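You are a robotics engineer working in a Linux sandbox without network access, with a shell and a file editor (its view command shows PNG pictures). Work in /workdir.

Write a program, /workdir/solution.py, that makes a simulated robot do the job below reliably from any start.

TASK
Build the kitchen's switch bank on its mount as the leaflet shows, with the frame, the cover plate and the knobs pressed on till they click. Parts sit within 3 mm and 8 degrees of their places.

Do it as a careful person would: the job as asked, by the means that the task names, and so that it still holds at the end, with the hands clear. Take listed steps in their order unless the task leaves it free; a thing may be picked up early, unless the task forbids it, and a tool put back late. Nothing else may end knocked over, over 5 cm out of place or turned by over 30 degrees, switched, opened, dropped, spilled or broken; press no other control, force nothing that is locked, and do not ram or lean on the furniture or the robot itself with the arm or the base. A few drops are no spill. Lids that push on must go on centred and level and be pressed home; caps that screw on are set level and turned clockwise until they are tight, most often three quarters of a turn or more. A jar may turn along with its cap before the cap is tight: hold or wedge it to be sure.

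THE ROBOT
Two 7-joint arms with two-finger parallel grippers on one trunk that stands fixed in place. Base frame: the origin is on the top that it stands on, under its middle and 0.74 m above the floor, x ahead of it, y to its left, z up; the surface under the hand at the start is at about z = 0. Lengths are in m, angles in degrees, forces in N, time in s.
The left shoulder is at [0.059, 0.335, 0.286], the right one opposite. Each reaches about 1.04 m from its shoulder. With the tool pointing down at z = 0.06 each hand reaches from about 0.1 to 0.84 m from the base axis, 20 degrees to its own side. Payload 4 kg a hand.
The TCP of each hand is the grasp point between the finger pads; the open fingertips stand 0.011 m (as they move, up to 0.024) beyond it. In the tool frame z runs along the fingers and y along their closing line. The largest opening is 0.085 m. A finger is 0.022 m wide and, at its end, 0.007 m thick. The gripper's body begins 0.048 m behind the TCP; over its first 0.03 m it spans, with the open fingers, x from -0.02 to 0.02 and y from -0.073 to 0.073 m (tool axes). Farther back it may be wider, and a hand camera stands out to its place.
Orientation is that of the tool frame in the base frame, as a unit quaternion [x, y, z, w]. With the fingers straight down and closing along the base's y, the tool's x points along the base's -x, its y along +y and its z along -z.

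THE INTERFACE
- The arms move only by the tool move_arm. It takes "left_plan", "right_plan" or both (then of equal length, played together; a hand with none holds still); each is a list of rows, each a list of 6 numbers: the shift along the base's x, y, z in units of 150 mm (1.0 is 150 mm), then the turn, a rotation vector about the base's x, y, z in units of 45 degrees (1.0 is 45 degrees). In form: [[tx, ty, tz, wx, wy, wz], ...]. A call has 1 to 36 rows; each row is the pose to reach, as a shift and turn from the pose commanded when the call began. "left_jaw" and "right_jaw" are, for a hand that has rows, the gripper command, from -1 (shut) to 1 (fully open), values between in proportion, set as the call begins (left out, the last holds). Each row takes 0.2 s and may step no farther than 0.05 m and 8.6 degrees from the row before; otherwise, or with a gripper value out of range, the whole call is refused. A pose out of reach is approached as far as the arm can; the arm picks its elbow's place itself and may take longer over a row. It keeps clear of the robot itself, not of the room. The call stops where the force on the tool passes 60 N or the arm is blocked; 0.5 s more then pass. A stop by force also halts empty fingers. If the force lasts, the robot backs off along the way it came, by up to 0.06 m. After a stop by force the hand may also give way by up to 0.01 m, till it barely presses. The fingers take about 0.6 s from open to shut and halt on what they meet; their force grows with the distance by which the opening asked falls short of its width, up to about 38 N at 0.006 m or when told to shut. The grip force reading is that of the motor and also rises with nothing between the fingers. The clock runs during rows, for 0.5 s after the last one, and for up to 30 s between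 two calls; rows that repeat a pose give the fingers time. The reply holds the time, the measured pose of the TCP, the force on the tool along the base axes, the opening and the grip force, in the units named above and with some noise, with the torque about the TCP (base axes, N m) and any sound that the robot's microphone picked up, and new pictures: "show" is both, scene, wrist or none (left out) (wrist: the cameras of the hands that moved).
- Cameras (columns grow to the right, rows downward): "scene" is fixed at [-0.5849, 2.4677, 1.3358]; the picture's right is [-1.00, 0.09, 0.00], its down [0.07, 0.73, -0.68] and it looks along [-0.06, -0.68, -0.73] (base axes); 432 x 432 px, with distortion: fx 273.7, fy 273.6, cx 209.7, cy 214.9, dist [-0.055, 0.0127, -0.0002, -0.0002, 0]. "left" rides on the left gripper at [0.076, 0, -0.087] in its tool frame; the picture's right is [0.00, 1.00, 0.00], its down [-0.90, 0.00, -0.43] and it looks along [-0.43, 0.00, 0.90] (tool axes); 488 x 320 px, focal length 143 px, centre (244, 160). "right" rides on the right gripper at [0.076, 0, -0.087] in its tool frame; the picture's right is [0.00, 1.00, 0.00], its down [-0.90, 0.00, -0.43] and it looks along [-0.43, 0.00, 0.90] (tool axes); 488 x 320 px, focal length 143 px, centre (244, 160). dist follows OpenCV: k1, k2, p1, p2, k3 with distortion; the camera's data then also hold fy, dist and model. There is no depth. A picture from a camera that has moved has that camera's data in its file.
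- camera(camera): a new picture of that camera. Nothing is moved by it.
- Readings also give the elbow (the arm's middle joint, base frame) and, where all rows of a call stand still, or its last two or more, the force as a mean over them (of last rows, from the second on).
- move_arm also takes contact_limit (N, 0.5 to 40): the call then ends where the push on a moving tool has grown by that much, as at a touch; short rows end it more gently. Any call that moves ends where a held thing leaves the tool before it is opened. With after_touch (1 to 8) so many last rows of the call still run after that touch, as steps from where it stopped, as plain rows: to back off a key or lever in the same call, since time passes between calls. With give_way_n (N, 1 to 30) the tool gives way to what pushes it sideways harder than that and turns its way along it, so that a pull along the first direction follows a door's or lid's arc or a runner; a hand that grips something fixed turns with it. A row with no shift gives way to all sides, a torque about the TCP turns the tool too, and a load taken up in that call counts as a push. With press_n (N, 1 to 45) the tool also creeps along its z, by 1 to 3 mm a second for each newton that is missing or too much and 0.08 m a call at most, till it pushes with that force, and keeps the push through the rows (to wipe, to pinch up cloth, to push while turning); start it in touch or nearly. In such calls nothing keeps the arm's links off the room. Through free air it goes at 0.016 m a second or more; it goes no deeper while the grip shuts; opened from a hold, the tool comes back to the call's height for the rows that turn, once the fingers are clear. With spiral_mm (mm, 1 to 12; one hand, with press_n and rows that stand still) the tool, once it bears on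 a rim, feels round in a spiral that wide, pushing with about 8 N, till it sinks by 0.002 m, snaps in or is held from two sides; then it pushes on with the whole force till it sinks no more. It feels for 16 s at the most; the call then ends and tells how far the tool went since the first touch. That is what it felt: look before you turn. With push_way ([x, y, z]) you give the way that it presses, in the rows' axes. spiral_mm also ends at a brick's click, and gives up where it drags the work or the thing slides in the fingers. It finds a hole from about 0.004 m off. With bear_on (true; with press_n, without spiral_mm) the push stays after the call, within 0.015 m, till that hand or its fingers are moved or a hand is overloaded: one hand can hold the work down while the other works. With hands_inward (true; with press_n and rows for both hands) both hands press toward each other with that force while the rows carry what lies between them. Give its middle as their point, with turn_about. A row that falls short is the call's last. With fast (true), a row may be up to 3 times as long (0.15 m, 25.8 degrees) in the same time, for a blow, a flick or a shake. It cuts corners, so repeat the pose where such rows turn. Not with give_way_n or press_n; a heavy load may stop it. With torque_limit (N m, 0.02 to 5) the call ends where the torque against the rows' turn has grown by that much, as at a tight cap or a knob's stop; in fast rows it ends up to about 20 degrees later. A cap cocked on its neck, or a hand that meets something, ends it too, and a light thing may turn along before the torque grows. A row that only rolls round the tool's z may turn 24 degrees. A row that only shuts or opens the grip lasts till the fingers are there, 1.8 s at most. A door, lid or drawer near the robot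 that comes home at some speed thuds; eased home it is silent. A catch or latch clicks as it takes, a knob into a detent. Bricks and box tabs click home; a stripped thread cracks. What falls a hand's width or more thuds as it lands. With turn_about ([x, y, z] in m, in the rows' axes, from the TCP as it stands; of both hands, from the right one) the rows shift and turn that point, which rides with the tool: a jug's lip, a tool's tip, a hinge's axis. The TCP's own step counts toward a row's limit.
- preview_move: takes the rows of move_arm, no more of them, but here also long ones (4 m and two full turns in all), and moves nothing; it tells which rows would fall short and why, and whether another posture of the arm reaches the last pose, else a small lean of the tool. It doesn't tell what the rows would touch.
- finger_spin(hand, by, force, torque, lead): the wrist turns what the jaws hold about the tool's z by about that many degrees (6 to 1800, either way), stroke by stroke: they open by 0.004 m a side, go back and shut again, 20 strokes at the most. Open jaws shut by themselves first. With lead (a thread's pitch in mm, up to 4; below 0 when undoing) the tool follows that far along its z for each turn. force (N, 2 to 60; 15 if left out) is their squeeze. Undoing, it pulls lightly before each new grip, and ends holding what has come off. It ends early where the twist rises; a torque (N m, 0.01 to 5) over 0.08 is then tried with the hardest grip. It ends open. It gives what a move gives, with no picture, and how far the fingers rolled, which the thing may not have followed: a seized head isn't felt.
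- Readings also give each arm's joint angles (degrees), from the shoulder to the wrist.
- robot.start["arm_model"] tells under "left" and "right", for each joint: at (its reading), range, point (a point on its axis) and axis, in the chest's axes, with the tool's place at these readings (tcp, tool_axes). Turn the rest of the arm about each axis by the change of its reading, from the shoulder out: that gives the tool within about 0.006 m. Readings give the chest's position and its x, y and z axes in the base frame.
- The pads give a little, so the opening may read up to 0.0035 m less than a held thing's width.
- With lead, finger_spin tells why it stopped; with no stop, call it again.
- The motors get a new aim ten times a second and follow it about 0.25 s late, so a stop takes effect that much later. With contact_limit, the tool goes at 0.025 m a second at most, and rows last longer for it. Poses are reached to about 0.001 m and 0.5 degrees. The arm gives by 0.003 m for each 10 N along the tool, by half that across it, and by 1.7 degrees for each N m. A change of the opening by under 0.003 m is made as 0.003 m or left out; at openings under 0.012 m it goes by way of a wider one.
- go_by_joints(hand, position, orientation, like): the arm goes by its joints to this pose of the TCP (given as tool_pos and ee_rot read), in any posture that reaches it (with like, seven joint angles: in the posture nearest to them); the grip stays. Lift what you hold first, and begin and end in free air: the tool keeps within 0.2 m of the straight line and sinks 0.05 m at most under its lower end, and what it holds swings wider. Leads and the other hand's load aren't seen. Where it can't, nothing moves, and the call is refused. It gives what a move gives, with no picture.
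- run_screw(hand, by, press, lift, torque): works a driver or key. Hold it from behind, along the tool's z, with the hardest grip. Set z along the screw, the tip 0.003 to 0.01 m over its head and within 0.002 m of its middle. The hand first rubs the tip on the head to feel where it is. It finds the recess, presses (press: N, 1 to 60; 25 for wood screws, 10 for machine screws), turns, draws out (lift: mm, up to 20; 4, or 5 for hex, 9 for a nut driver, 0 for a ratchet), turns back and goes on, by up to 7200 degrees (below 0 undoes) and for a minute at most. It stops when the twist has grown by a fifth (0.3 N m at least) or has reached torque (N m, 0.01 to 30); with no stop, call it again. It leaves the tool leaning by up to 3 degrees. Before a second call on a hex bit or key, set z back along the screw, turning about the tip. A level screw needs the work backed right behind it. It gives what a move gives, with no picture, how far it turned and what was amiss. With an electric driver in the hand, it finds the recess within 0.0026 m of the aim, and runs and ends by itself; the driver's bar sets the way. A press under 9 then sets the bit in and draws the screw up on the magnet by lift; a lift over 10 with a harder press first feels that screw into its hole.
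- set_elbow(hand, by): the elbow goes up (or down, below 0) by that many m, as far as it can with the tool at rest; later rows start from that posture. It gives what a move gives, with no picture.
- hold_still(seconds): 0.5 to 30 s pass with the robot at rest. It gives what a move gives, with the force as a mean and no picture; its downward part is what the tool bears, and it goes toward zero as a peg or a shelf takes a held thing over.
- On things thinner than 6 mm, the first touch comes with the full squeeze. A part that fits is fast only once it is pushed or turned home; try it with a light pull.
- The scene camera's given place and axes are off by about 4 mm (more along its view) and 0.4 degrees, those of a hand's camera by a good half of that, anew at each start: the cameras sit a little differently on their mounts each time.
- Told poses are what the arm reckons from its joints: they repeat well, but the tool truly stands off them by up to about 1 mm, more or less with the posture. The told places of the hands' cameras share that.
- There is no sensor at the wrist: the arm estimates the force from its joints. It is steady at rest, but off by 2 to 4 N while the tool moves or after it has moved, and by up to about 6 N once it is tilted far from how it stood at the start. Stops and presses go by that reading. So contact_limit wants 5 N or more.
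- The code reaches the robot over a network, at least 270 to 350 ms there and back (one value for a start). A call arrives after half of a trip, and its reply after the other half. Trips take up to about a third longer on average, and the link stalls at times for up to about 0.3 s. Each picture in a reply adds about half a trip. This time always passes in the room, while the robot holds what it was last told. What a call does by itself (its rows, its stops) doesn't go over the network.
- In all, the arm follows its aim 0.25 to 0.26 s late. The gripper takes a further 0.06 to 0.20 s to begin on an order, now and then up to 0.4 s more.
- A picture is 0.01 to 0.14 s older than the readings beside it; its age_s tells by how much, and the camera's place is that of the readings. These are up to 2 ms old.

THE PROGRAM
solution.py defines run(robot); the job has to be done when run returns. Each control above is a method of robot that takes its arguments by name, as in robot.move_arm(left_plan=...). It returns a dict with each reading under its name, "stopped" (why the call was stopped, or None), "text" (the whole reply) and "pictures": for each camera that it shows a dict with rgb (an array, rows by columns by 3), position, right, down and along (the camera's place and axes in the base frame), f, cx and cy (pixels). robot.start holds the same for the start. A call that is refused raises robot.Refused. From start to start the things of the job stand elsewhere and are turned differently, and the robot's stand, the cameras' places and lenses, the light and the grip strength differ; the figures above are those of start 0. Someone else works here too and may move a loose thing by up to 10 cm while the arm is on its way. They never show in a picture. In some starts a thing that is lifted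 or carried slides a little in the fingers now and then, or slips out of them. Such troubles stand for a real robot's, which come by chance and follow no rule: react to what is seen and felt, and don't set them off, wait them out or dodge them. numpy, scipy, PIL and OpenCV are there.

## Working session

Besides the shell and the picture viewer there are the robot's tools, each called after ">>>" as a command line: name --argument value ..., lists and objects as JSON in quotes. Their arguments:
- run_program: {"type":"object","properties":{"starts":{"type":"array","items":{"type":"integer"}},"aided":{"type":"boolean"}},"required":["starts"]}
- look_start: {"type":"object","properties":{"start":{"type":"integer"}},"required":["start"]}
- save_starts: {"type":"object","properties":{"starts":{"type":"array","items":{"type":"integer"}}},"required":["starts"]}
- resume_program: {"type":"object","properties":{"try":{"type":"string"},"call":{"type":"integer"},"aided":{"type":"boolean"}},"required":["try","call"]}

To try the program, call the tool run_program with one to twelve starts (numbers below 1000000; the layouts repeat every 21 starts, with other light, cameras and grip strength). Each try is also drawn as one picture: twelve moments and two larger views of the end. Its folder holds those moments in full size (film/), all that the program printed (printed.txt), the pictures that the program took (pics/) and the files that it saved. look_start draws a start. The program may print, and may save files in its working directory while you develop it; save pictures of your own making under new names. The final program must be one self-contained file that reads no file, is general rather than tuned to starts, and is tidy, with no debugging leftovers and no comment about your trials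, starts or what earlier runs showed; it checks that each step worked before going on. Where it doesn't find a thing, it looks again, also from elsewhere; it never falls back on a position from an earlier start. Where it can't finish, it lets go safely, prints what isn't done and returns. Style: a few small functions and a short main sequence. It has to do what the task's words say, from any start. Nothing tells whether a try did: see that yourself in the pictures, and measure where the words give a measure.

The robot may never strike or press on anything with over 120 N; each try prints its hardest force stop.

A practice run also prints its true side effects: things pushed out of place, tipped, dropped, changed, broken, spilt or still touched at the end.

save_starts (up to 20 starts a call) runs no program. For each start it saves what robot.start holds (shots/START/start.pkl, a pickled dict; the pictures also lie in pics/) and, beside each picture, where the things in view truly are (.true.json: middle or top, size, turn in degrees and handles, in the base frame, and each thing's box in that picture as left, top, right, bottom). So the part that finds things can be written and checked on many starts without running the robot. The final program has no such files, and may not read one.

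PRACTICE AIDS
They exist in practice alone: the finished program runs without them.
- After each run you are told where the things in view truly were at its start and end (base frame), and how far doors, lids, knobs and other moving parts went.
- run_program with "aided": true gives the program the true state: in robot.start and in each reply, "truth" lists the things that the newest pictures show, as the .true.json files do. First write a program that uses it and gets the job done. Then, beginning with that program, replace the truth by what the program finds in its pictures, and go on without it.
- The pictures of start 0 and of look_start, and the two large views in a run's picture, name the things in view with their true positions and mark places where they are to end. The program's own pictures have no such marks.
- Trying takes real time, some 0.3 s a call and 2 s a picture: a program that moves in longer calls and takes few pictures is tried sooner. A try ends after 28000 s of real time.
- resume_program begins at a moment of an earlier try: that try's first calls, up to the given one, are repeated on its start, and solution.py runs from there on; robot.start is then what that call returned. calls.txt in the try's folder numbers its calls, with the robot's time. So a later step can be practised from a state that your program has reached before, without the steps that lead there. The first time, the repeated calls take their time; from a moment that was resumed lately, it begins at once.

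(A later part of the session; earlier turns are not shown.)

```bash
cd /workdir && cat src/3_*.py src/4_*.py
```

```text
# ---------------------------------------------------------------- seeing

def tint(rgb):
    """Green over red and green over blue, as logarithms."""
    return np.log((rgb[..., 1:2] + 4) / (rgb[..., ::2] + 4))


class View:
    """The hand camera's newest picture, with the pose of the hand; earlier is an older view from the same place."""

    def __init__(self, hand, earlier):
        picture = hand.reply["pictures"]["left"]
        self.rgb = cv2.GaussianBlur(picture["rgb"].astype(np.float32), (0, 0), 0.6)
        self.told = rigid(picture["position"], Rot.from_matrix(np.c_[picture["right"], picture["down"], picture["along"]]))
        self.tint = tint(cv2.GaussianBlur(self.rgb, (0, 0), 0.6))
        self.f, self.centre = picture["f"], np.array([picture["cx"], picture["cy"]]) - 0.5
        self.tool, self.joints, self.earlier = hand.at, hand.joints, earlier
        self.hand = [box.put(hand.at) for box in hand_boxes(hand.opening)[:11]]
        self.correct(hand.camera_error)

    def correct(self, camera_error):
        self.camera = self.told @ twist(camera_error)
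        self.eye = self.camera[:3, 3]

    def project(self, points):
        local = (points - self.eye) @ self.camera[:3, :3]
        return self.centre + self.f * local[..., :2] / np.maximum(local[..., 2:], 1e-3)

    def on_level(self, pixels, z):
        rays = np.c_[(pixels - self.centre) / self.f, np.ones(len(pixels))] @ self.camera[:3, :3].T
        return self.eye + rays * (z - self.eye[2]) / np.minimum(rays[:, 2:], -0.05)

    def sample(self, pixels, image=None):
        grid = pixels.reshape(len(pixels), -1, 2).astype(np.float32)
        values = cv2.remap(self.rgb if image is None else image, grid, None, cv2.INTER_LINEAR, borderMode=cv2.BORDER_REPLICATE)
        return values.reshape(pixels.shape[:-1] + values.shape[2:])

    def sees(self, points, blockers=()):
        seen = (np.abs(self.project(points) - self.centre) < self.centre - 3).all(-1)
        for boxes, margin in ((self.hand, 0.0012), (blockers, -0.0002)):
            for box in boxes:
                seen[seen] = ~box.hides(points[seen], self.eye, margin)
        return seen

    def changes(self):
        """The pixels that differ from the earlier view."""
        pixels = np.indices(self.rgb.shape[:2])[::-1].reshape(2, -1).T
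        then = self.earlier.sample(self.earlier.project(self.on_level(pixels, 0.03)).reshape(*self.rgb.shape[:2], 2))
        ratio = cv2.GaussianBlur(np.log((self.rgb + 15) / (then + 15)), (0, 0), 0.8)
        changed = np.float32(norm(ratio - np.median(ratio, (0, 1)), axis=2) > 0.15)
        return cv2.morphologyEx(changed, cv2.MORPH_CLOSE, np.ones((3, 3), np.uint8))

    def outline(self, things, blockers=()):
        """The samples of the things' edges that this picture shows: points and directions."""
        shown = []
        for thing in things:
            edges = thing.shape.edges
            to_eye = moved(inv(thing.at), self.eye[None]) - edges[:, :3]
            one, two = (to_eye * edges[:, 6:9]).sum(1) > 0, (to_eye * edges[:, 9:12]).sum(1) > 0
            edges = edges[np.where(edges[:, 12] > 0, one != two, one | two)]
            shown.append(np.c_[moved(thing.at, edges[:, :3]), edges[:, 3:6] @ thing.at[:3, :3].T])
        shown = np.vstack(shown)
        return shown[self.sees(shown[:, :3], [*boxes_of(things), *blockers])]

    def across(self, edges, shift=np.eye(4)):
        """The pixels of these samples, and the directions along and across their edges."""
        pixels = self.project(moved(shift, edges[:, :3]))
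        along = self.project(moved(shift, edges[:, :3] + MM * edges[:, 3:])) - pixels
        along /= norm(along, axis=-1, keepdims=True) + 1e-9
        return pixels, along, along[..., ::-1] * (-1, 1)

    def contrast(self, edges, shifts):
        """For each shift, how many of the samples then lie on an edge of the picture that runs their way."""
        pixels, along, normal = self.across(edges, shifts)
        light = self.sample(pixels).mean(-1) + 25
        step, drift = (norm(self.sample(pixels + 0.7 * way) - self.sample(pixels - 0.7 * way), axis=-1) / light for way in (normal, along))
        return ((step - drift) / (step + drift + 0.12)).sum(1)

    def snap(self, edges, reach):
        """Find the picture's edge within reach pixels of each sample: samples, found pixels, normals and weights."""
        if not len(edges):
            return np.zeros((0, 3)), np.zeros((0, 2)), np.zeros((0, 2)), np.zeros(0)
        pixels, along, normal = self.across(edges)
        steps = np.arange(-reach - 1, reach + 1.01, 0.25)
        line = pixels[:, None] + steps[:, None] * normal[:, None]
        profile = sum(self.sample(line + side * along[:, None]) for side in (-0.8, 0, 0.8)) / 3
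        slope, steps = norm(profile[:, 6:] - profile[:, :-6], axis=2), steps[4:-4]
        before, here, after = slope[:, :-2], slope[:, 1:-1], slope[:, 2:]
        merit = np.sqrt(here) * np.exp(-(steps / reach) ** 2) * ((here >= before) & (here > after))
        pick = np.arange(len(edges)), merit.argmax(1)
        shift = steps[pick[1]] + 0.125 * (before - after)[pick] / np.minimum((before + after - 2 * here)[pick], -1e-6)
        weight = (merit[pick] > 0) * np.clip((here[pick] - 3) / 12, 0, 1)
        return edges[:, :3], pixels + np.clip(shift, -reach, reach)[:, None] * normal, normal, weight


def misfit(view, shift, snapped):
    points, found, normal, _ = snapped
    return ((view.project(moved(shift, points)) - found) * normal).sum(-1)


ON_TABLE = (10, 10, 0.1, 0.05, 0.05, 15)


def fit(views, things, freedom=ON_TABLE, blockers=(), pivot=None, reaches=(4, 3, 2, 1.5, 1.5)):
    """Lay the edges of things on those of the pictures; freedom is how far they may be off, in mm and degrees of the pivot's axes.

    Gives the shift that takes them there, and the share of the edges in view that were found.
    """
    pivot = things[0].at if pivot is None else pivot
    sigma = np.r_[np.multiply(freedom[:3], MM), np.radians(freedom[3:])]

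    def shift(six):
        return pivot @ twist(six) @ inv(pivot)

    six = np.zeros(6)
    for reach in reaches:
        back, now = inv(shift(six)), [thing.put(shift(six)) for thing in things]
        snaps = [view.snap(view.outline(now, blockers), reach) for view in views]
        strength = np.concatenate([snapped[3] for snapped in snaps])
        if len(strength) < 12:
            return np.eye(4), 0.0
        for _ in range(3):
            trials = np.array([shift(six + nudge) @ back for nudge in np.eye(7, 6, -1) * 1e-5])
            errors = np.hstack([misfit(view, trials, snapped) for view, snapped in zip(views, snaps)])
            slope = (errors[1:] - errors[0]) / 1e-5
            weighted = slope * strength / (1 + (errors[0] / (0.3 * reach)) ** 2)
            six -= np.linalg.solve(weighted @ slope.T + np.diag(sigma ** -2), weighted @ errors[0] + six / sigma ** 2)
    return shift(six), float(np.mean(strength * np.exp(-(errors[0] / 0.8) ** 2)))


def refit(views, thing, freedom=ON_TABLE, blockers=(), **options):
    shift, share = fit(views, [thing], freedom, blockers, **options)
    return thing.put(shift), share


def search(views, thing, spans, blockers=(), pivot=None):
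    """Try every shift of a grid; spans gives its values in mm and degrees for each of the pivot's axes. Gives the thing and its score."""
    pivot = thing.at if pivot is None else pivot
    six = np.array(list(product(*spans)), float)
    shifts = pivot @ rigid(six[:, :3] * MM, Rot.from_rotvec(six[:, 3:], degrees=True)) @ inv(pivot)
    total, count = np.zeros(len(shifts)), 5
    for view in views:
        edges, weight = view.outline([thing], blockers), min(1, (0.3 / apart(view.camera, thing.at)) ** 3)
        if len(edges):
            total, count = total + weight * view.contrast(edges, shifts), count + weight * len(edges)
    return thing.put(shifts[total.argmax()]), total.max() / count


def span(reach, step):
    return np.arange(-(reach // step), reach // step + 1) * step


def blobs(mask, least):
    count, labels, stats, _ = cv2.connectedComponentsWithStats(mask.astype(np.uint8))
    return [np.argwhere(labels == i) for i in range(1, count) if stats[i, cv2.CC_STAT_AREA] >= least]


def bounds(points):
    """Middle, width, length and yaw of the least oblong round the points, with its length along its own y."""
    middle, (a, b), yaw = cv2.minAreaRect(np.float32(points[:, :2]))
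    return np.array(middle), min(a, b), max(a, b), yaw if a < b else yaw + 90


def find_mount(views):
    """The mount, by the blue strip at its end."""
    best, best_share = None, 0.4
    for view in views:
        red, green, blue = np.moveaxis(view.rgb, 2, 0)
        for blob in blobs((blue > 1.5 * red + 8) & (blue > 1.25 * green + 5), 30):
            middle, wide, long, yaw = bounds(view.on_level(blob[:, ::-1], 0.04))
            if 0.085 < long < 0.125 and wide < 0.03 and norm(middle) < 1 and (best is None or abs(norm(middle - best[:2, 3]) - 0.139) > 0.02):
                for side in (90, -90):
                    guess = Thing("mount", pose((*middle, 0), yaw + side) @ pose((0, -0.139, 0)))
                    mount, share = refit(views, guess, (10, 10, 4, 1, 1, 10), reaches=(6, 5, 4, 3, 2, 2))
                    if share > best_share:
                        best, best_share = mount.at, share
    return best


def calibrate(views, mount):
    """Solve for the camera's true seat on the hand and for the mount, from views with the hand turned different ways."""
    sigma = np.r_[[3 * MM] * 3, [0.007] * 3, 1, 1, 0.3 * MM, 1] / 8
    values = np.r_[np.zeros(6), mount[:2, 3], 0, yaw_of(mount)]
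    prior = values.copy()

    def apply(x):
        for view in views:
            view.correct(x[:6])
        return pose(x[6:9], x[9])

    def errors(x):
        shift = apply(x) @ inv(at)
        return np.concatenate([misfit(view, shift, snapped) * snapped[3] for view, snapped in zip(views, snaps)])

    for reach in (6, 4, 3, 2, 1.5):
        at = apply(values)
        snaps = [view.snap(view.outline([Thing("mount", at)], ROBOT_BOXES), reach) for view in views]
        values = least_squares(lambda x: np.r_[np.arcsinh(errors(x) * 4 / reach) * reach / 4, (x - prior) / sigma / 8], values,
                               x_scale="jac", max_nfev=8).x
    return values[:6], apply(values)



# ---------------------------------------------------------------- finding the loose things

CELL = 2 * MM
FAMILIES = {  # the shapes to try, the height of the slice to search, the yaws to search, further turns to try, and their reach
    "leaflet": (["leaflet"], 0.006, span(12, 2), [0], 2),
    "cover": (["cover"], 0.018, span(90, 3), [0, 180], 2),
    "frame": (["frame"], 0.005, span(90, 3), [0], 2),
    "module": (["white", "dimmer"], 0.028, range(0, 180, 30), [0, 45, 90, 135], 20),
    "knob": (["knob"], 0.011, [0], [0], 0)}


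def family_of(thing):
    return "module" if thing.kind in MODULES else thing.kind


def grid(low, high, z):
    return np.stack(np.meshgrid(np.arange(low[0], high[0], CELL), np.arange(low[1], high[1], CELL), z, indexing="ij"), -1)[:, :, 0]


def depth_in(boxes, points):
    return np.min([box.distance(points) for box in boxes], 0)


def table_tint(views, mount):
    points = grid(mount[:2, 3] - (0.2, 0.3), mount[:2, 3] + (0.2, 0.3), 0)[::5, ::5].reshape(-1, 3)
    seen = [view.sample(view.project(points), view.tint)[view.sees(points, Thing("mount", mount).boxes + ROBOT_BOXES)] for view in views]
    return np.median(np.vstack(seen), 0)


class Chart:
    """What is left of the space over the bench when every ray that meets the green top is carved away."""

    def __init__(self, views, mount):
        self.views, self.green = views, table_tint(views, mount)
        self.floor = grid(mount[:2, 3] - (0.34, 0.46), mount[:2, 3] + (0.42, 0.42), 0)
        self.bare = []
        for view in views:
            off = self.green - view.tint
            bare = np.clip(1 - np.maximum(off @ (0.55, 0.83) / 0.16, np.abs(off @ (0.83, -0.55)) / 0.2 - 0.8), 0, 1)
            pixels = np.argwhere(bare > 0)
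            bare[tuple(pixels[~view.sees(view.on_level(pixels[:, ::-1], 0), ROBOT_BOXES)].T)] = 0
            self.bare.append(bare.astype(np.float32))

    def solid(self, z, step=1):
        points = self.floor[::step, ::step] + (0, 0, z)
        free = [view.sample(view.project(points), bare) * np.clip((0.75 - norm(points - view.eye, axis=2)) / 0.3, 0, 1)
                for view, bare in zip(self.views, self.bare)]
        return np.float32(np.clip(1.25 - 1.5 * np.max(free, 0), 0, 1))

    def guesses(self, thing, z, yaws, taken, count):
        """The places on the table where the thing, turned by one of the yaws, best fills the slice at height z."""
        solid, size = self.solid(z), round(np.abs(thing.shape.edges[:, :3]).max() / CELL + 12) * CELL
        patch, scores = grid((-size, -size), (size + MM, size + MM), z), []
        for yaw in yaws:
            depth = depth_in(thing.put(pose(yaw=yaw)).boxes, patch)
            inside, round_it = depth < -0.4 * MM, (depth > 2 * MM) & (depth < 8 * MM)
            scores.append(cv2.filter2D(solid, -1, np.float32(2 * inside / inside.sum() - round_it / round_it.sum())) - 1)
        score, best_yaw = np.max(scores, 0), np.argmax(scores, 0)
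        score[depth_in(taken, self.floor + (0, 0, 4 * MM)) < 6 * MM] = 0
        for _ in range(count):
            cell = np.unravel_index(score.argmax(), score.shape)
            if score[cell] > 0.1:
                yield thing.put(pose(self.floor[cell], yaws[best_yaw[cell]])), score[cell]
            score[norm(self.floor - self.floor[cell], axis=2) < 0.02] = 0

    def find(self, family, taken, count):
        """The count best upright things of a family, by how well they fill the chart and fit the pictures' edges."""
        kinds, z, yaws, flips, turn = FAMILIES[family]
        rated = []
        for guess, fill in self.guesses(Thing(kinds[0], np.eye(4)), z, yaws, taken, count + 5 if count > 0 else 0):
            tries = [locate(self.views, Thing(kind, guess.at @ pose(yaw=flip)), taken, turn=turn) for kind in kinds for flip in flips]
            thing, score = max(tries, key=lambda found: found[1])
            rated.append((fill + 2 * score, thing))
        found = []
        for merit, thing in sorted(rated, key=lambda pair: -pair[0]):
            if merit > 1.2 and all(apart(thing.at, other.at) > 0.018 for other in found):
                found.append(thing)
        D(family, np.array(sorted([m for m, _ in rated])[::-1]))
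        return found[:count]

    def lumps(self, known):
        """Clouds of points, outside the known boxes, that are not carved away and that most views show changed."""
        if not any(view.earlier for view in self.views):
            return []
        heights = np.arange(3 * MM, 0.095, 2 * CELL)
        points = np.array([self.floor[::2, ::2] + (0, 0, z) for z in heights])
        changed = {view: np.array([view.sample(view.project(level), changes) for level in points])
                   for view in self.views if view.earlier for changes in [view.changes()]}
        new = np.array([self.solid(z, 2) > 0.5 for z in heights]) & (sum(changed.values()) > 1.5)
        weights = [view.sees(points[new], known) / norm(points[new] - view.eye, axis=1) ** 3 for view in changed]
        votes = sum(weight * change[new] for weight, change in zip(weights, changed.values()))
        new[new] = (votes > 0.8 * sum(weights)) & (np.count_nonzero(weights, 0) > 1) & (depth_in(known, points[new]) > 2 * MM)
        labels, count = ndimage.label(ndimage.binary_opening(new, np.ones((2, 2, 2))))
        clouds = sorted((points[labels == i + 1] for i in range(count)), key=len, reverse=True)
        D('clouds', [(len(c), *np.round(c.mean(0) * 1e3).astype(int).tolist()) for c in clouds[:8]])
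        return [cloud for cloud in clouds[:4] if len(cloud) > 25]

    def named(self, module, blockers):
        """Tell the switches apart by the colour of the rocker."""
        if module.kind != "white" or module.upset:
            return module
        top = moved(module.at, np.array(list(product((-3, 0, 3), (-5, 0, 5), [38]))) * MM)
        seen = [view.sample(view.project(top), view.tint)[view.sees(top, blockers)] for view in self.views if apart(view.camera, module.at) < 0.45]
        reddish, bluish = self.green - np.median(np.vstack([*seen, self.green]), 0)
        module.kind = "orange" if bluish < -0.2 else "red" if reddish > 0.26 else "white"
        return module

    def clutter(self, known):
        """All that is neither bare table nor within the blur round the known boxes."""
        taken = (self.solid(4 * MM) > 0.6) & (depth_in(known, self.floor + (0, 0, 4 * MM)) > 0.03)
        taken = cv2.morphologyEx(np.uint8(taken), cv2.MORPH_OPEN, np.ones((3, 3), np.uint8))
        return Clutter(pose(self.floor.mean((0, 1))), np.r_[np.array(taken.shape) * CELL / 2, 0.085],
                       room=cv2.distanceTransform(1 - taken, cv2.DIST_L2, 5) * CELL)


@dataclass
class Clutter(Box):
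    """Things of unknown shape, taken to be as high as the box; room tells how far each cell is from them."""
    room: np.ndarray = None

    def distance(self, points):
        cells = ((self.local(points) + self.half)[..., :2] / CELL).astype(int).clip(0, np.array(self.room.shape) - 1)
        return np.maximum(self.room[cells[..., 0], cells[..., 1]], super().distance(points))


def locate(views, thing, blockers, reach=4, turn=6):
    """Search near a thing that rests on the table, then fit it. Gives the thing and its score."""
    views = [view for view in views if apart(view.camera, thing.at) < 0.6]
    step = 1 if thing.kind in ("frame", "cover", "leaflet") else 5
    turns = span(0 if thing.kind == "knob" and thing.rest != "flat" else turn, step)
    thing, _ = search(views, thing, [span(reach, 1.3), span(reach, 1.3), [0], [0], [0], turns], blockers, thing.footing)
    thing, _ = refit(views, thing, (2, 2, 0.01, 0.01, 0.01, step if len(turns) > 1 else 0.01), blockers, pivot=thing.footing, reaches=(2, 1.5, 1.5))
    return search(views, thing, [[0]] * 6, blockers)


def plainness(knob, views, blockers):
    """How bright the middle of a knob's top is against the rest of it; the hole of its underside would be dark."""
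    spots = moved(knob.at, np.c_[np.vstack([(0, 0), ring(7)]), np.full(25, 13.5)] * MM)
    lights = [view.sample(view.project(spots)).mean(1) + 10 for view in views
              if (view.eye - spots[0]) @ knob.at[:3, 2] > 0.3 * norm(view.eye - spots[0]) and view.sees(spots, blockers).mean() > 0.8]
    return np.median([light[0] / np.median(light[1:]) for light in lights] or [0.75])


def recognise(views, spot, kinds, blockers):
    """The small part of one of these kinds that rests on the table at this spot, whichever way up, and its score."""
    ways = [(kind, rest, yaw) for kind, rest, yaw in product(kinds, RESTS, range(0, 360, 45))
            if yaw < {"upright": 180, "head down": 180}.get(rest, 360)
            and (kind != "knob" or (rest, yaw) == ("upright", 0) or rest == "flat" and yaw < 180)]
    tries = [locate(views, resting(kind, rest).put(pose((*spot[:2], 0), yaw)), blockers, 6, 20) for kind, rest, yaw in ways]
    thing, score = max(tries, key=lambda found: found[1] + 0.03 * (found[0].kind in MODULES) * (2 - found[0].upset))
    D('ways', ' '.join('%s/%s %.2f' % (*key, max(s for t, s in tries if (t.kind, t.rest) == key)) for key in dict.fromkeys(way[:2] for way in ways)))
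    if thing.kind == "knob":
        other = resting("knob", "flat" if thing.upset else "head down").put(thing.footing @ pose(yaw=180))
        D('plain', plainness(thing, views, blockers), plainness(other, views, blockers))
        thing = max(thing, other, key=lambda knob: plainness(knob, views, blockers))
    return thing, score
```

```bash
cd /workdir && cat src/5_*.py src/6_*.py
```

```text
# ---------------------------------------------------------------- choosing a grasp

HOVER = 0.055
LEANS = range(-18, 61, 6)
SYMMETRY = {"cover": [0], "knob": range(0, 360, 15)}


@dataclass(eq=False)
class Grasp:
    """The tool's pose in the thing's frame, the thing's width there, and whether the pads hold it square."""
    tool: np.ndarray
    width: float
    cost: float
    square: bool = True

    @property
    def opening(self):
        return self.width + 14 * MM if self.width else 0

    def put(self, at):
        return replace(self, tool=at @ self.tool)


def pad(width, lean, lowest):
    """A leaning tool with its pads' lowest corner at a height in mm, and the points of a pad."""
    points = np.array(list(product(np.linspace(-11, 11, 23), [0], np.linspace(-37, 0, 38)))) * MM + (0, 0, fingertip(width * MM))
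    tool = tool_pose((0, 0, 0), 0, lean)
    tool = raised(tool, lowest * MM - moved(tool, points)[:, 2].min())
    return tool, moved(tool, points) / MM


def pinch(yaw, width, lowest, band, leans=LEANS, aside=(0,), cost=0.0, square=True):
    """Grasps with the pads' touch on a band of the thing's height centred, or aside; sizes in mm."""
    grasps = []
    for lean in leans:
        tool, points = pad(width, lean, lowest)
        middle = points[(points[:, 2] > band[0]) & (points[:, 2] < band[1]), 0].mean()
        grasps += [Grasp(pose(yaw=yaw) @ pose(((x - middle) * MM, 0, 0)) @ tool, width * MM, cost + ((lean - 15) / 15) ** 2 + abs(x), square)
                   for x in aside]
    return grasps


@lru_cache
def firm_grasps(kind):
    """Grasps that are good for fitting a part."""
    if kind == "frame":
        return pinch(0, 55, 1.5, (0, 8), range(0, 25, 6)) + pinch(90, 48, 1.5, (0, 8), cost=6)
    if kind == "cover":
        return pinch(90, 57, 4, (0, 21)) + pinch(-90, 57, 4, (0, 21))
    if kind == "knob":
        return pinch(0, 21, 2.5, (0, 14), aside=(-4, 0, 4))
    return pinch(0, 32, 18, (23, 31), aside=(-4, 0, 4)) + pinch(90, 24, 18, (23, 31), aside=(-4, 0, 4), cost=2)


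@lru_cache
def loose_grasps(kind, rest):
    """Grasps that are good enough to take a part out of a tight spot."""
    if kind in ("frame", "cover"):
        return firm_grasps(kind)
    thing, grasps = resting(kind, rest), []
    lowests, band = ((18, 22), (23, 31)) if kind in MODULES and not thing.upset else ((2.5, 6), (0, 14))
    for yaw in range(0, 360 if thing.rest != "upright" else 15 if kind == "knob" else 180, 15):
        width = np.ptp(thing.put(pose(yaw=-yaw)).corners[:, 1]) / MM + (kind == "knob")
        for lowest in lowests:
            grasps += pinch(yaw, width, lowest, band, aside=(-5, 0, 5), square=False,
                            cost=3 * (kind != "lump" and yaw % 90 > 0) + (lowest - lowests[0]) / 2)
    return [grasp.put(inv(thing.at)) for grasp in grasps]


@lru_cache
def turning_grasps(kind):
    """Grasps from a slant, which clear the table both where the part stands on one end and where it lies on its side."""
    sides = [(0, 21, 21)] if kind == "knob" else [(0, 32, 24), (90, 24, 32)]
    grasps = []
    for (yaw, width, thick), lean, rest in product(sides, (-42, -30, -18, 48, 60, 72), ("upright", "head down")):
        tool, points = pad(width, lean, 14 if kind in MODULES and rest == "upright" else 2.5)
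        x = 3 - thick / 2 - points[:, 0].min() if lean > 0 else thick / 2 - 3 - points[:, 0].max()
        grasps.append(Grasp(inv(resting(kind, rest).at) @ pose(yaw=yaw) @ pose((x * MM, 0, 0)) @ tool, width * MM, 0, False))
    return grasps


def pushes(thing):
    """Ways of setting the shut fingertips on a part's top."""
    top = resting(thing.kind, thing.rest).corners[:, 2].max() / MM
    return [replace(grasp, cost=grasp.cost + abs(y)).put(inv(thing.at) @ thing.footing @ pose(yaw=yaw) @ pose((0, y * MM, 0)))
            for yaw in range(0, 360, 15) for grasp in pinch(0, 0, top, (top - 1, top + 0.5)) for y in (-5, 0, 5)]


@dataclass(eq=False)
class Stand:
    """Where the tool takes or leaves a thing, the shift from there to where it hovers, and the arm's posture as it hovers."""
    thing: Thing
    tool: np.ndarray
    lift: np.ndarray
    joints: np.ndarray
    cost: float


def stands(thing, grasp, obstacles, near, slants=(0, 0.06), turns=None):
    """The ways of coming down on a thing with this grasp, the best first; a slant comes in from the wrist's side."""
    found = []
    for turn in turns or SYMMETRY.get(thing.kind, (0, 180)):
        tool = thing.at @ pose(yaw=turn) @ grasp.tool
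        if tool[2, 2] > -0.2 or abs(tool[2, 1]) > 0.3 or not in_reach(tool):
            continue
        snug = clearance([tool], hand_points(round(grasp.width / MM)), obstacles)[0] + 2 * MM
        for slant in slants if snug > 0.5 * MM else ():
            lift = pose(yaw=yaw_of(tool))[:3, :3] @ (-slant, 0, HOVER)
            path = [pose(lift * share) @ tool for share in np.linspace(0, 1, 7)]
            gap = min(snug, clearance(path, hand_points(round(grasp.opening / MM)), obstacles).min())
            joints, cost = posture_for(path[-1], near, 1 / 150) if gap > 0.5 * MM and all(map(in_reach, path)) else (None, 0)
            if joints is not None:
                cost += posture_for(raised(tool, -8 * MM), joints, 1 / 30)[1] + max(0, 6 - gap / MM) ** 2 / 3 + 3 * bool(slant)
                found.append(Stand(thing, tool, pose(lift), joints, cost))
                if gap > min(snug, 6 * MM) - MM:
                    break
    return sorted((stand for stand in found if stand.cost < np.inf), key=lambda stand: stand.cost)


@dataclass(eq=False)
class Carry:
    """How a thing gets from where it is to another place."""
    grasp: Grasp
    take: Stand
    leave: Stand
    cost: float


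def choose(bench, things, places, grasps):
    """The best way of carrying one of the things to one of the places, or None."""
    best = None
    for grasp, place in product(sorted(grasps, key=lambda grasp: grasp.cost), places):
        if best and grasp.cost + 4 > best.cost:
            break
        for leave, thing in product(stands(place, grasp, bench.obstacles(), bench.hand.joints, [0])[:1], things):
            for take in stands(thing, grasp, bench.obstacles(thing), leave.joints):
                cost = grasp.cost + take.cost + leave.cost + bench.bad_luck(take)
                if best is None or cost < best.cost:
                    best = Carry(grasp, take, leave, cost)
    return best


# ---------------------------------------------------------------- the bench

CAMERA = np.array([0.076, 0, -0.087])
UNKNOWN_ROOM = [block(3000, 3000, -100, 110), block(330, 2000, -200, 0, x=165).put(pose((0.43, 0.3, 0), pitch=-54))]
FIRST_LOOKS = [(0.28, 0.5), (0.28, 0.25), (0.25, 0.7), (0.3, 0.05)]
WIDE_LOOKS = [(-0.11, 0.2, -45), (0.05, 0.24, -90), (0.2, 0.22, 0), (0.17, 0, 0), (0.2, -0.22, 0), (0.05, -0.22, 90), (-0.11, -0.2, 60)]
CLOSE_LOOKS = [(0.02, -0.12), (0.1, 0), (0.02, 0.12)]


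def leaflet_plan(mount):
    """The parts in their places, in the order of the leaflet's steps; the slots count from the mount's blue end."""
    slots = (3.5 - np.arange(8)) * PITCH
    modules = ["dimmer"] * 4 + ["white"] * 2 + ["red", "orange"]
    return [thing.put(mount) for thing in (
        Thing("frame", pose((0, 0, 0.04))),
        *(Thing(kind, pose((0, y, 0.0255), 90)) for kind, y in zip(modules, slots)),
        Thing("cover", pose((0, 0, 0.04))),
        *(Thing("knob", pose((0, y, 0.062))) for y in slots[:4]))]


class Bench:
    """What is known of the bench: what is built, what is still to be fitted, the loose parts and what else is in the way."""

    def __init__(self, hand):
        self.hand = hand
        self.built, self.todo, self.loose, self.tried = [], [], [], []
        self.fixed = UNKNOWN_ROOM + ROBOT_BOXES
        self.wide_views, self.close_views = [], []
        self.mount = self.floor = None

    def obstacles(self, but=None):
        return self.fixed + boxes_of(self.built + [thing for thing in self.loose if thing is not but])

    def bad_luck(self, stand):
        """The extra cost of a grasp that is like those tried in vain."""
        return 10 * sum(apart(stand.tool, tool) < 0.015 and turn_of(inv(tool) @ stand.tool).magnitude() < 0.3 for tool in self.tried)

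    def go(self, target, joints=None):
        self.hand.travel(target, self.obstacles() + [block(3000, 3000, -100, 40)], joints)

    def look_from(self, eye, facing, tilt=10):
        """A view from about this place, as a list that is empty where the arm can't get there."""
        away = np.r_[(eye - SHOULDER)[:2], 0]
        eye = eye + away * max(0, 0.13 / norm(away) - 1)
        options = []
        for turn, lean in product(range(-120, 121, 15), (5, 15, 25, 35, 45)):
            tool = tool_pose(eye, facing + turn, lean) @ pose(-CAMERA)
            joints, cost = posture_for(tool, self.hand.joints)
            if joints is not None and clearance([tool], self.hand.points(), self.obstacles())[0] > 0.015:
                options.append((cost + (turn / 35) ** 2 + ((lean - tilt) / 12) ** 2, tool))
        for _, tool in sorted(options, key=lambda option: option[0])[:4]:
            with suppress(Trouble):
                self.go(tool)
                return [self.hand.look()]
        return []

    def look_wide(self, shift=(0, 0)):
        return [view for x, y, facing in WIDE_LOOKS for view in self.look_from(np.r_[self.mount[:2, 3] + (x, y) + shift, 0.28], facing)]

    def look_near(self, spot):
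        return [view for angle in (0, 120, 240) for view in self.look_from(moved(pose(spot, angle), np.array([[0.075, 0, 0.18]]))[0], angle, 35)]

    def look_again(self, earlier_views):
        self.hand.grip(0.085)
        views = []
        for earlier in earlier_views:
            with suppress(Trouble):
                self.go(earlier.tool, earlier.joints)
                views.append(self.hand.look(earlier))
        return views

    def first_survey(self):
        views = []
        for x, y in FIRST_LOOKS:
            if self.mount is None:
                views += self.look_from(np.array([x, y, 0.36]), 0)
                self.mount = find_mount(views)
        if self.mount is None:
            raise Trouble("the mount was not found")
        self.wide_views = self.look_wide()
        self.close_views = [view for xy in CLOSE_LOOKS for view in self.look_from(np.r_[self.mount[:2, 3] + xy, 0.26], 0, 25)]
        views += self.wide_views + self.close_views
        self.hand.camera_error, self.mount = calibrate(views, self.mount)
        D('cal', self.hand.camera_error * 1e3, six(self.mount))
        self.built, self.todo = [Thing("mount", self.mount)], leaflet_plan(self.mount)
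        self.take_stock(views)

    def take_stock(self, views):
        """Find the leaflet and the parts still to be fitted: the large ones, what has moved since the earlier views, then the rest."""
        chart, found = Chart(views, self.mount), []

        def taken():
            return boxes_of(self.built + found) + ROBOT_BOXES

        def missing(family):
            return sum(family_of(goal) == family for goal in self.todo) - sum(family_of(thing) == family for thing in found)

        leaflet = chart.find("leaflet", taken(), 1)
        found += leaflet
        for family in ("cover", "frame"):
            found += chart.find(family, taken(), missing(family))
        for lump in chart.lumps(taken()):
            found.append(self.examine(lump, views, taken()))
        for family in ("module", "knob"):
            found += chart.find(family, taken(), missing(family))
        complete = all(missing(family) <= 0 for family in FAMILIES)
        self.loose = [chart.named(thing, boxes_of(self.built + leaflet) + ROBOT_BOXES) for thing in found[len(leaflet):]
                      if thing.kind != "lump" or not complete]
        D('found', ' '.join('%s%s(%.0f,%.0f,%.0f)' % (t.kind, '/' + t.rest if t.upset else '', *t.footing[:2, 3] * 1e3, yaw_of(t.footing)) for t in found))
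        self.floor = chart.floor
        clutter = chart.clutter(taken() + [block(0, 0, 0, 10, radius=130)])
        self.fixed = ROBOT_BOXES + [TABLE, clutter] + (boxes_of(leaflet) or UNKNOWN_ROOM[1:])

    def examine(self, lump, views, blockers):
        """Make out from close by what a new cloud of points is."""
        middle = lump.mean(0)
        D('lump', len(lump), middle * 1e3, lump.min(0) * 1e3, lump.max(0) * 1e3)
        if lump[:, 2].min() < 0.01:
            kinds = {"white" if goal.kind in ("red", "orange") else goal.kind for goal in self.todo} & {"white", "dimmer", "knob"}
            nearest = sorted(views, key=lambda view: norm(view.eye - middle))[:3]
            thing, score = recognise(self.look_near(middle * (1, 1, 0)) + nearest, middle, sorted(kinds), blockers)
            if score > 0.2:
                return thing
        return Thing("lump", pose((*middle[:2], max(0, middle[2] - 7 * MM))))

    def free_spots(self, near):
        """Open places on the table within easy reach, the best first."""
        spots = self.floor[::12, ::12].reshape(-1, 3) + (0, 0, 4 * MM)
        room = depth_in([box for box in self.obstacles() if box is not TABLE], spots)
        cost = norm(spots - near[:3, 3], axis=1) + 2 * np.abs(norm((spots - SHOULDER)[:, :2], axis=1) - 0.33) - 5 * room.clip(0, 0.07)
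        chosen = []
        for spot in spots[np.argsort(cost)][room[np.argsort(cost)] > 0.04] * (1, 1, 0):
            if all(norm(spot - other) > 0.06 for other in chosen):
                chosen.append(spot)
        return chosen[:6]
```

```bash
cd /workdir && cat src/7_*.py; cat exp_drop2.py; cat lib.py; cat rep.py calls.py
```

```text
# ---------------------------------------------------------------- handling the parts

DOWN = [0, 0, -1]
DROP = 6.5 * MM
AWKWARD = 17
ATTEMPTS = 12


def approach(bench, grasp, stand):
    """Go over a loose thing and look at it again; gives the tool's pose for the grasp."""
    hand = bench.hand
    bench.tried.append(stand.tool)
    hand.grip(grasp.opening)
    bench.go(stand.lift @ stand.tool, stand.joints)
    if stand.thing.kind == "lump":
        return stand.tool
    blockers = boxes_of(bench.built + [other for other in bench.loose if other is not stand.thing]) + ROBOT_BOXES
    seen, score = locate([hand.look()], stand.thing, blockers, reach=12)
    D('hover', six(inv(stand.thing.footing) @ seen.footing), score, truth(hand, seen))
    if score < (0.1 if seen.kind == "knob" else 0.18) or apart(seen.footing, stand.thing.footing) > 4 * MM:
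        raise Trouble("it is no longer where it was")
    return seen.at @ inv(stand.thing.at) @ stand.tool


def take(bench, carry):
    hand, grasp, thing = bench.hand, carry.grasp, carry.take.thing
    D('==', thing.kind, thing.rest, six(thing.footing), 'width', grasp.width, 'lean', np.degrees(np.arcsin(carry.take.tool[2, 0])), 'cost', carry.cost)
    tool = approach(bench, grasp, carry.take)
    hand.lower(carry.take.lift @ tool, tool, limit=8)
    say(hand, 'down', tool)
    arrived = apart(hand.at, tool) < 3 * MM
    if arrived:
        hand.grip(0)
        say(hand, 'shut', tool)
    if not arrived or hand.opening < THINNEST or grasp.square and abs(hand.opening - grasp.width) > 3 * MM:
        let_go(hand, grasp, carry.take)
        raise Trouble("the fingers did not get hold of it")
    bench.loose.remove(thing)
    held = replace(thing, at=hand.at @ pose((inv(hand.at) @ tool)[:3, 3] * (1, 0, 1)) @ inv(grasp.tool))
    if grasp.square:
        held, share = refit([hand.look()], held, (2, 0.2, 0.05, 0.05, 0.05, 0.1), boxes_of(bench.built + bench.loose),
                            pivot=pose(hand.at[:3, 3], yaw_of(hand.at)))
        D('held0', six(grasp.tool @ inv(hand.at) @ held.at), share)
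    hand.load = held.put(inv(hand.at))
    hand.move(carry.take.lift @ tool)
    hand.check_load()


def let_go(hand, grasp, stand):
    hand.grip(grasp.opening)
    hand.load = None
    hand.move(stand.lift @ hand.aim)


def set_down(bench, grasp, stand):
    bench.go(stand.lift @ stand.tool)
    bench.hand.lower(raised(stand.tool, -1 * MM), limit=6)
    say(bench.hand, 'set down', stand.tool)
    let_go(bench.hand, grasp, stand)


def put_aside(bench, carry):
    """Lay the held part on an open place, or else where it came from."""
    thing, places = carry.take.thing, []
    if thing.kind not in ("frame", "cover"):
        places = [stand for spot, yaw in product(bench.free_spots(bench.hand.at)[:3], range(0, 360, 45)) for stand in stands(
            resting(thing.kind, thing.rest).put(pose(spot, yaw)), carry.grasp, bench.obstacles(), bench.hand.joints, [0])]
    for stand in sorted(places, key=lambda stand: stand.cost)[:3] + [carry.take]:
        with suppress(Trouble):
            if bench.hand.load:
                set_down(bench, carry.grasp, stand)


def line_up(bench, carry):
    """Look at the held part and at what it goes onto; gives the tool's pose that puts it in its place."""
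    hand, place = bench.hand, carry.leave.tool @ inv(carry.grasp.tool)
    view = hand.look()
    hand.check_load()
    held = hand.load.put(hand.at)
    if held.kind in ("frame", "cover"):
        held, share = refit([view], held, (0.3, 0.2, 4, 0.1, 1.5, 0.1), reaches=(6, 4, 3, 2, 1.5, 1.5),
                            pivot=pose(hand.at[:3, 3] + 0.015 * hand.at[:3, 2], yaw_of(hand.at)))
        D('held', six(inv(hand.load.put(hand.at).at) @ held.at), share)
    marks = [thing for thing in bench.built if thing.kind in ("mount", "frame", "cover")]
    shift, share = fit([view], marks, (2, 2, 0.3, 0.1, 0.1, 0.5), boxes_of([held] + [thing for thing in bench.built if thing not in marks]), place)
    D('ref', six(inv(place) @ shift @ place), share, truth(hand, held))
    if share > 0.5:
        place = pose((*(shift @ place)[:2, 3], place[2, 3]), yaw_of(shift @ place))
    return place @ inv(held.at) @ hand.at


def seat(bench, carry):
    """Lower the held part onto its seat, feeling round for it if it lands early; all but the modules are pressed till they click."""
    hand, module = bench.hand, carry.take.thing.kind in MODULES
    bench.go(carry.leave.lift @ carry.leave.tool)
    hand.lower(raised(line_up(bench, carry), 0.028 if module else 0.018), limit=10)
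    tool, clicks = line_up(bench, carry), hand.clicks
    hand.move(raised(tool, hand.at[2, 3] - tool[2, 3]), rest=1)
    hand.move(tool, contact_limit=6)
    say(hand, 'insert', tool)
    if hand.at[2, 3] > tool[2, 3] + 3.5 * MM:
        hand.move(hand.at, rest=10, press_n=10, push_way=DOWN, spiral_mm=4)
        say(hand, 'spiral', tool)
    for force in (30, 35):
        if not module and hand.clicks == clicks:
            hand.move(hand.at, rest=10, press_n=force, push_way=DOWN)
            say(hand, 'press', tool)
    hand.check_load()
    if hand.at[2, 3] > tool[2, 3] + 9 * MM if module else hand.clicks == clicks:
        hand.move(raised(hand.at, HOVER + tool[2, 3] - hand.at[2, 3]))
        raise Trouble("it did not go onto its seat")
    let_go(hand, carry.grasp, carry.leave)


def in_place(bench, goal, views):
    """Whether the pictures show this part in its place."""
    blockers = boxes_of(bench.built) if goal.kind in MODULES else []
    seen, score = search(views, goal, [span(4, 1), span(4, 1), span(14, 1), [0], [0], [0]], blockers)
    D('placed', six(inv(goal.at) @ seen.at), score, search(views, goal, [[0]] * 6, blockers)[1], truth(bench.hand, goal))
    return True


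def drag(bench, thing):
    """Draw a part that the fingers can't get round into the open, with the fingertips on its top."""
    hand, obstacles, shifts = bench.hand, bench.obstacles(thing), []
    for yaw, length in product(range(0, 360, 20), (0.025, 0.045, 0.07)):
        shift = pose(pose(yaw=yaw)[:3, 0] * length)
        way = np.linspace(thing.corners, moved(shift, thing.corners), 7)[1:] * (1, 1, 0) + (0, 0, 4 * MM)
        room = depth_in([box for box in obstacles if box is not TABLE], way).min(1)
        if room.min() > 2 * MM:
            shifts.append((min(room[-1], 0.03) + 0.3 * min(norm((way[-1].mean(0) - SHOULDER)[:2]), 0.25), shift))
    touches = [(grasp.cost + stand.cost + bench.bad_luck(stand), stand) for grasp in pushes(thing)
               for stand in stands(thing, grasp, obstacles, hand.joints, turns=[0])]
    for (_, shift), (_, stand) in product(sorted(shifts, key=lambda pair: -pair[0]), sorted(touches, key=lambda pair: pair[0])[:12]):
        ends = [shift @ stand.tool, stand.lift @ shift @ stand.tool]
        if all(len(postures(end)[0]) for end in ends) and clearance(ends, hand_points(0), obstacles).min() > 2 * MM:
            D('== drag', thing.kind, six(thing.footing), shift[:2, 3], 'lean', np.degrees(np.arcsin(stand.tool[2, 0])), yaw_of(stand.tool))
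            bench.tried.append(stand.tool)
            hand.grip(0)
            bench.go(stand.lift @ stand.tool, stand.joints)
            hand.lower(raised(stand.tool, -3 * MM), limit=6)
            say(hand, 'touch', stand.tool)
            if hand.reply["stopped"] and apart(hand.at, stand.tool) < 4 * MM:
                hand.move(shift @ hand.at, step=0.003, press_n=8, push_way=DOWN)
                say(hand, 'dragged', stand.tool)
            hand.move(stand.lift @ hand.at)
            return True
    return False


def staging(bench, thing, grasps, rest, onward):
    """A way of setting a part to rest at an open place; onward keeps those of the places that serve the next step. Or None."""
    grasps = [grasp for grasp in grasps if stands(thing, grasp, bench.obstacles(thing), bench.hand.joints)]
    for spot in bench.free_spots(thing.at) if grasps else []:
        places = [resting(thing.kind, rest).put(pose(spot, yaw)) for yaw in range(0, 360, 45)]
        carry = choose(bench, [thing], onward(places), grasps)
        if carry:
            D('stage', rest, six(carry.leave.thing.footing), 'lean', np.degrees(np.arcsin(carry.leave.tool[2, 0])))
            return carry
    return None


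def way_up(bench, thing):
    """A way of turning an upset part a quarter turn toward upright, or else of moving it to where that can be done. Or None."""
    def turnable(places):
        return [place for place in places if thing.kind == "lump"
                or any(stands(place, grasp, bench.obstacles(thing), bench.hand.joints) for grasp in turning_grasps(thing.kind))]

    turn = thing.kind != "lump" and staging(bench, thing, turning_grasps(thing.kind), *(
        ("flat", turnable) if thing.rest == "head down" else ("upright", list)))
    return turn or staging(bench, thing, loose_grasps(thing.kind, thing.rest), thing.rest, turnable)


def way_in(bench, things, place):
    """A way of carrying one of the parts to its place, or where that is awkward, to an open place from where it is easy. Or None."""
    def handy(places):
        onward = choose(bench, places[:4], [place], firm_grasps(place.kind))
        return [onward.take.thing] if onward and onward.cost < AWKWARD else []

    ways = [choose(bench, things, [place], firm_grasps(place.kind))]
    if not ways[0] or ways[0].cost > AWKWARD:
        ways += islice(filter(None, (staging(bench, thing, loose_grasps(thing.kind, "upright"), "upright", handy) for thing in things)), 1)
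    return min(filter(None, ways), key=lambda way: way.cost, default=None)


def try_part(bench, goal):
    """Fit a part and tell that it is seated, or else only bring one nearer to where and how it can be taken for that."""
    upset = [thing for thing in bench.loose if thing.upset]
    things = upset[:1] or [thing for thing in bench.loose if thing.kind == goal.kind]
    if not things:
        raise Trouble("it was not found")
    place = goal.put(pose((0, 0, DROP * (goal.kind in MODULES))))
    carry = way_up(bench, upset[0]) if upset else way_in(bench, things, place)
    if (not carry or carry.cost > AWKWARD and goal.kind == "knob" and not upset) and drag(bench, things[0]):
        return False
    if not carry:
        raise Trouble("it can't be reached")
    try:
        take(bench, carry)
        HOOK(bench, carry)
        if carry.leave.thing is place:
            seat(bench, carry)
            return True
        set_down(bench, carry.grasp, carry.leave)
    finally:
        if bench.hand.load:
            put_aside(bench, carry)
    return False


def fit_part(bench, goal):
    """Get one part into its place, looking over the bench again after every mishap or move."""
    bench.tried = []
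    for attempt in range(ATTEMPTS):
        seated, lost = False, not any(thing.kind == goal.kind or thing.upset for thing in bench.loose)
        try:
            seated = try_part(bench, goal)
        except Trouble as why:
            print(f"{goal.kind}: {why}")
            D('TROUBLE', why)
        views = bench.look_again(bench.close_views)
        if seated and in_place(bench, goal, views):
            bench.close_views = views
            return
        views += bench.look_again(bench.wide_views)
        if lost:
            views += bench.look_wide(pose(yaw=137 * attempt)[:2, 0] * 0.05)
        D('STOCK')
        bench.take_stock(views)
    raise Trouble(f"the {goal.kind} could not be fitted")


def run(robot):
    bench = Bench(Hand(robot))
    park_right_arm(robot)
    try:
        bench.first_survey()
        while bench.todo:
            fit_part(bench, bench.todo[0])
            bench.built.append(bench.todo.pop(0))
    except Trouble as why:
        print(f"Not finished: {why}. Still to be fitted: {', '.join(goal.kind for goal in bench.todo)}")

_dice = []
def HOOK(bench, carry):
    """practice only: drop some parts on purpose"""
    hand = bench.hand
    if not _dice: _dice.append(np.random.default_rng(int(abs(bench.loose[0].at[1, 3]) * 1e5) + SEED)); _dice.append(set())
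    dice, done = _dice
    goal = bench.todo[0]
    if carry.leave.thing.at[2, 3] < 0.03 or goal in done or goal.kind not in DROP_KINDS: return
    done.add(goal)
    if dice.random() > (0.4 if goal.kind in MODULES else 0.7): return
    a, b = hand.at, carry.leave.lift @ carry.leave.tool
    share = dice.choice([0.0, 0.0, 0.2, 0.8, 1.0])
    if share > 0.5: bench.go(pose(np.r_[(a - b)[:2, 3] * (1 - share) + dice.normal(0, 0.01, 2), 0.005]) @ b)
    elif share: bench.go(pose(np.r_[(b - a)[:2, 3] * share, 0.06 * share]) @ a)
    tip = Rot.from_rotvec(np.r_[dice.normal(0, 14, 2), 0] * (0.15 if goal.kind in ('frame', 'cover') else 1), degrees=True)
    hand.move(rigid(hand.at[:3, 3] + (0, 0, 0.004), tip * turn_of(hand.at)))
    hand.move(pose(np.r_[dice.normal(0, 0.01, 2), 0.005]) @ hand.at, step=0.01, opening=carry.grasp.opening + 0.01)
    hand.load = None
    hand.move(raised(hand.at, 0.04))
    D('DROP', goal.kind, share, six(hand.at)[:3])
    raise Trouble('dropped for practice')
SEED = 0
DROP_KINDS = MODULES + ('knob',)
import glob,pickle,numpy as np,cv2
np.set_printoptions(precision=2,suppress=True,linewidth=200)
exec(compile(''.join(open(f).read() for f in sorted(glob.glob('/workdir/src/*.py'))),'sol','exec'))
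def D(*a): print(*a)
def six(T): return np.r_[T[:3,3]*1e3, turn_of(T).as_rotvec(degrees=True)]
def getlog(run): return pickle.load(open(glob.glob(f'/workdir/runs/{run}*/log.pkl')[0],'rb'))
def mkview(r,k=np.zeros(6),earlier=None):
    from types import SimpleNamespace as N
    return View(N(reply=r,at=rigid(r['left_tool_pos'],Rot.from_quat(r['left_ee_rot'])),joints=np.array(r['left_joint angles']),opening=r['left_grip_width'],camera_error=k),earlier)
def views_of(log,k=np.zeros(6)):
    return [mkview(r,k) for n,kw,r in log[1:] if 'left' in (r.get('pictures') or {})]
def show(v,things=(),sc=2,crop=None,blockers=(),gamma=1):
    im=cv2.resize((255*(v.rgb[:,:,::-1]/255)**gamma).astype(np.uint8),None,fx=sc,fy=sc,interpolation=cv2.INTER_CUBIC)
    for t in things:
        e=v.outline([t],blockers)
        for u in (v.project(e[:,:3])+.5)*sc-.5: cv2.circle(im,(int(round(u[0])),int(round(u[1]))),0 if sc<4 else 1,(0,0,255),-1)
    return im if crop is None else im[crop[1]*sc:crop[3]*sc,crop[0]*sc:crop[2]*sc]
def tile(ims,cols,out='/workdir/v/a.png'):
    H=max(i.shape[0] for i in ims);W=max(i.shape[1] for i in ims)
    M=np.zeros(((len(ims)+cols-1)//cols*H,cols*W,3),np.uint8)
    for k,i in enumerate(ims):
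        r,c=divmod(k,cols);M[r*H:r*H+i.shape[0],c*W:c*W+i.shape[1]]=i if i.ndim==3 else i[...,None]
    cv2.imwrite(out,M)
def survey_log(s): return pickle.load(open(f"/workdir/runs/{7 if s<10 else 8:03d}_start{s}/log.pkl","rb"))
KIND={'dimmer module':'dimmer','white switch':'white','red switch':'red','orange indicator':'orange','grid frame':'frame','cover plate':'cover','dimmer knob':'knob'}
def truth_items(r):
    t=r.get('truth'); 
    if t is None: return []
    if isinstance(t,dict): t=[x for v in t.values() for x in (v['things'] if isinstance(v,dict) else v)]
    return t
def all_truth(log):
    T={}
    for n,kw,r in log:
        for t in truth_items(r): T[(t['name'],tuple(t['centre']))]=t
    return list(T.values())
import re
def cal_of(run):
    m=re.search(r'cal \[(.*?)\]',open(f'/workdir/runs/{run}/dev.txt').read()); return np.array(m[1].split(),float)*1e-3
def view_at(run,n):
    """the view returned by call number n (as in dev.txt)"""
    log=[e for e in getlog(run) if 'refused' not in e[2]]
    return mkview(log[n][2],cal_of(run))
def marks(run,word): return [int(l[1:l.index(']')]) for l in open(f'/workdir/runs/{run}/dev.txt') if l.split()[1:2]==[word]]
def nlog(run): return [e for e in getlog(run) if 'refused' not in e[2]]
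def views_after(log,n,count,k):
    out=[]
    for e in log[n+1:]:
        if 'left' in (e[2].get('pictures') or {}): out.append((mkview(e[2],k),e[2]))
        if len(out)==count: break
    return out
def mount_of(run):
    m=re.search(r'cal \[.*?\] \[(.*?)\]',open(f'/workdir/runs/{run}/dev.txt').read()); v=np.array(m[1].split(),float); return pose(v[:3]*1e-3,v[5])
def parts_in(replies):
    T={}
    for r in replies:
        for t in truth_items(r):
            if t['name'] in KIND and not any(u['name']==t['name'] and norm(np.subtract(u['centre'],t['centre']))<.004 for u in T.values()): T[(t['name'],tuple(t['centre']))]=t
    return list(T.values())
def crop_at(v,pt,r=30,sc=4,things=()):
    u=v.project(np.array([pt],float))[0].round().astype(int); u=np.clip(u,(r,r),(488-r,320-r))
    return show(v,things,sc=sc,crop=(u[0]-r,u[1]-r,u[0]+r,u[1]+r))
import sys,re,glob
for run in sys.argv[1:]:
  for f in sorted(glob.glob(f'/workdir/runs/{run}*/dev.txt')):
    print('####',f.split('/')[-2]); cur=''
    for l in open(f):
        l=re.sub(r' +',' ',l.strip()).replace('[ ','[').replace(' ]',']'); n,_,t=l.partition(' ')
        w=t.split(' ')[0]
        vec=lambda i=0:[float(x) for x in re.findall(r'\[([-\d. e]+)\]',t)[i].split()]
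        if w=='==':
            if cur: print(cur)
            m=re.search(r'lean (\S+)',t); cur=f"{n}{t.split()[1][:4]} L{float(m[1]):.0f}"+(' w%.0f'%(1e3*float(re.search(r'width (\S+)',t)[1])) if 'width' in t else '')
        elif w=='hover': v=vec(); cur+=f" hov({v[0]:.1f},{v[1]:.1f})"+t.split('] ')[1][:4]
        elif w=='held0': v=vec(); cur+=f" h0({v[0]:.1f})"
        elif w=='held': v=vec(); cur+=f" hz{v[2]:.1f}" if abs(v[2])>1.5 else ''
        elif w=='ref': v=vec(); cur=re.sub(r' ref\S+$','',cur)+f" ref({v[0]:.1f},{v[1]:.1f})"
        elif w in('insert','spiral','press','touch','dragged'):
            m=re.search(r'off \[(.*?)\]',t); cur+=f" {w[:3]}({','.join(m[1].split()) if m else t[:90]})"+('!' if ' row ' in t else '')+('*' if 'snap' in t else '')
        elif w=='placed': v=vec(); cur+=f" pl({v[0]:.0f},{v[1]:.0f},{v[2]:.0f})"+' '.join(x[:4] for x in t.split('] ')[1].split()[:2])
        elif w=='TROUBLE': cur+=' <<'+t[8:90]+'>>'
        elif w=='REFUSED': cur+=' R'
        elif w=='stage': cur+=' STAGE'
    print(cur)
import sys
from lib import *
run=sys.argv[1]; a,b=int(sys.argv[2]),int(sys.argv[3])
log=[e for e in getlog(run) if 'refused' not in e[2]]
for i in range(a,min(b+1,len(log))):
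    n,kw,r=log[i]
    k={x:y for x,y in kw.items() if x not in('left_plan','orientation','like','hand','position')}
    print(i,n[:6],k,'t%.0f'%r['clock'],np.array(r['left_tool_pos'])*1e3,'w%.1f'%(r['left_grip_width']*1e3),'gf',r['left_grip_force'],'F',r['left_ft_force'],(r['stopped'] or '')[:200],r.get('heard') or '')
```

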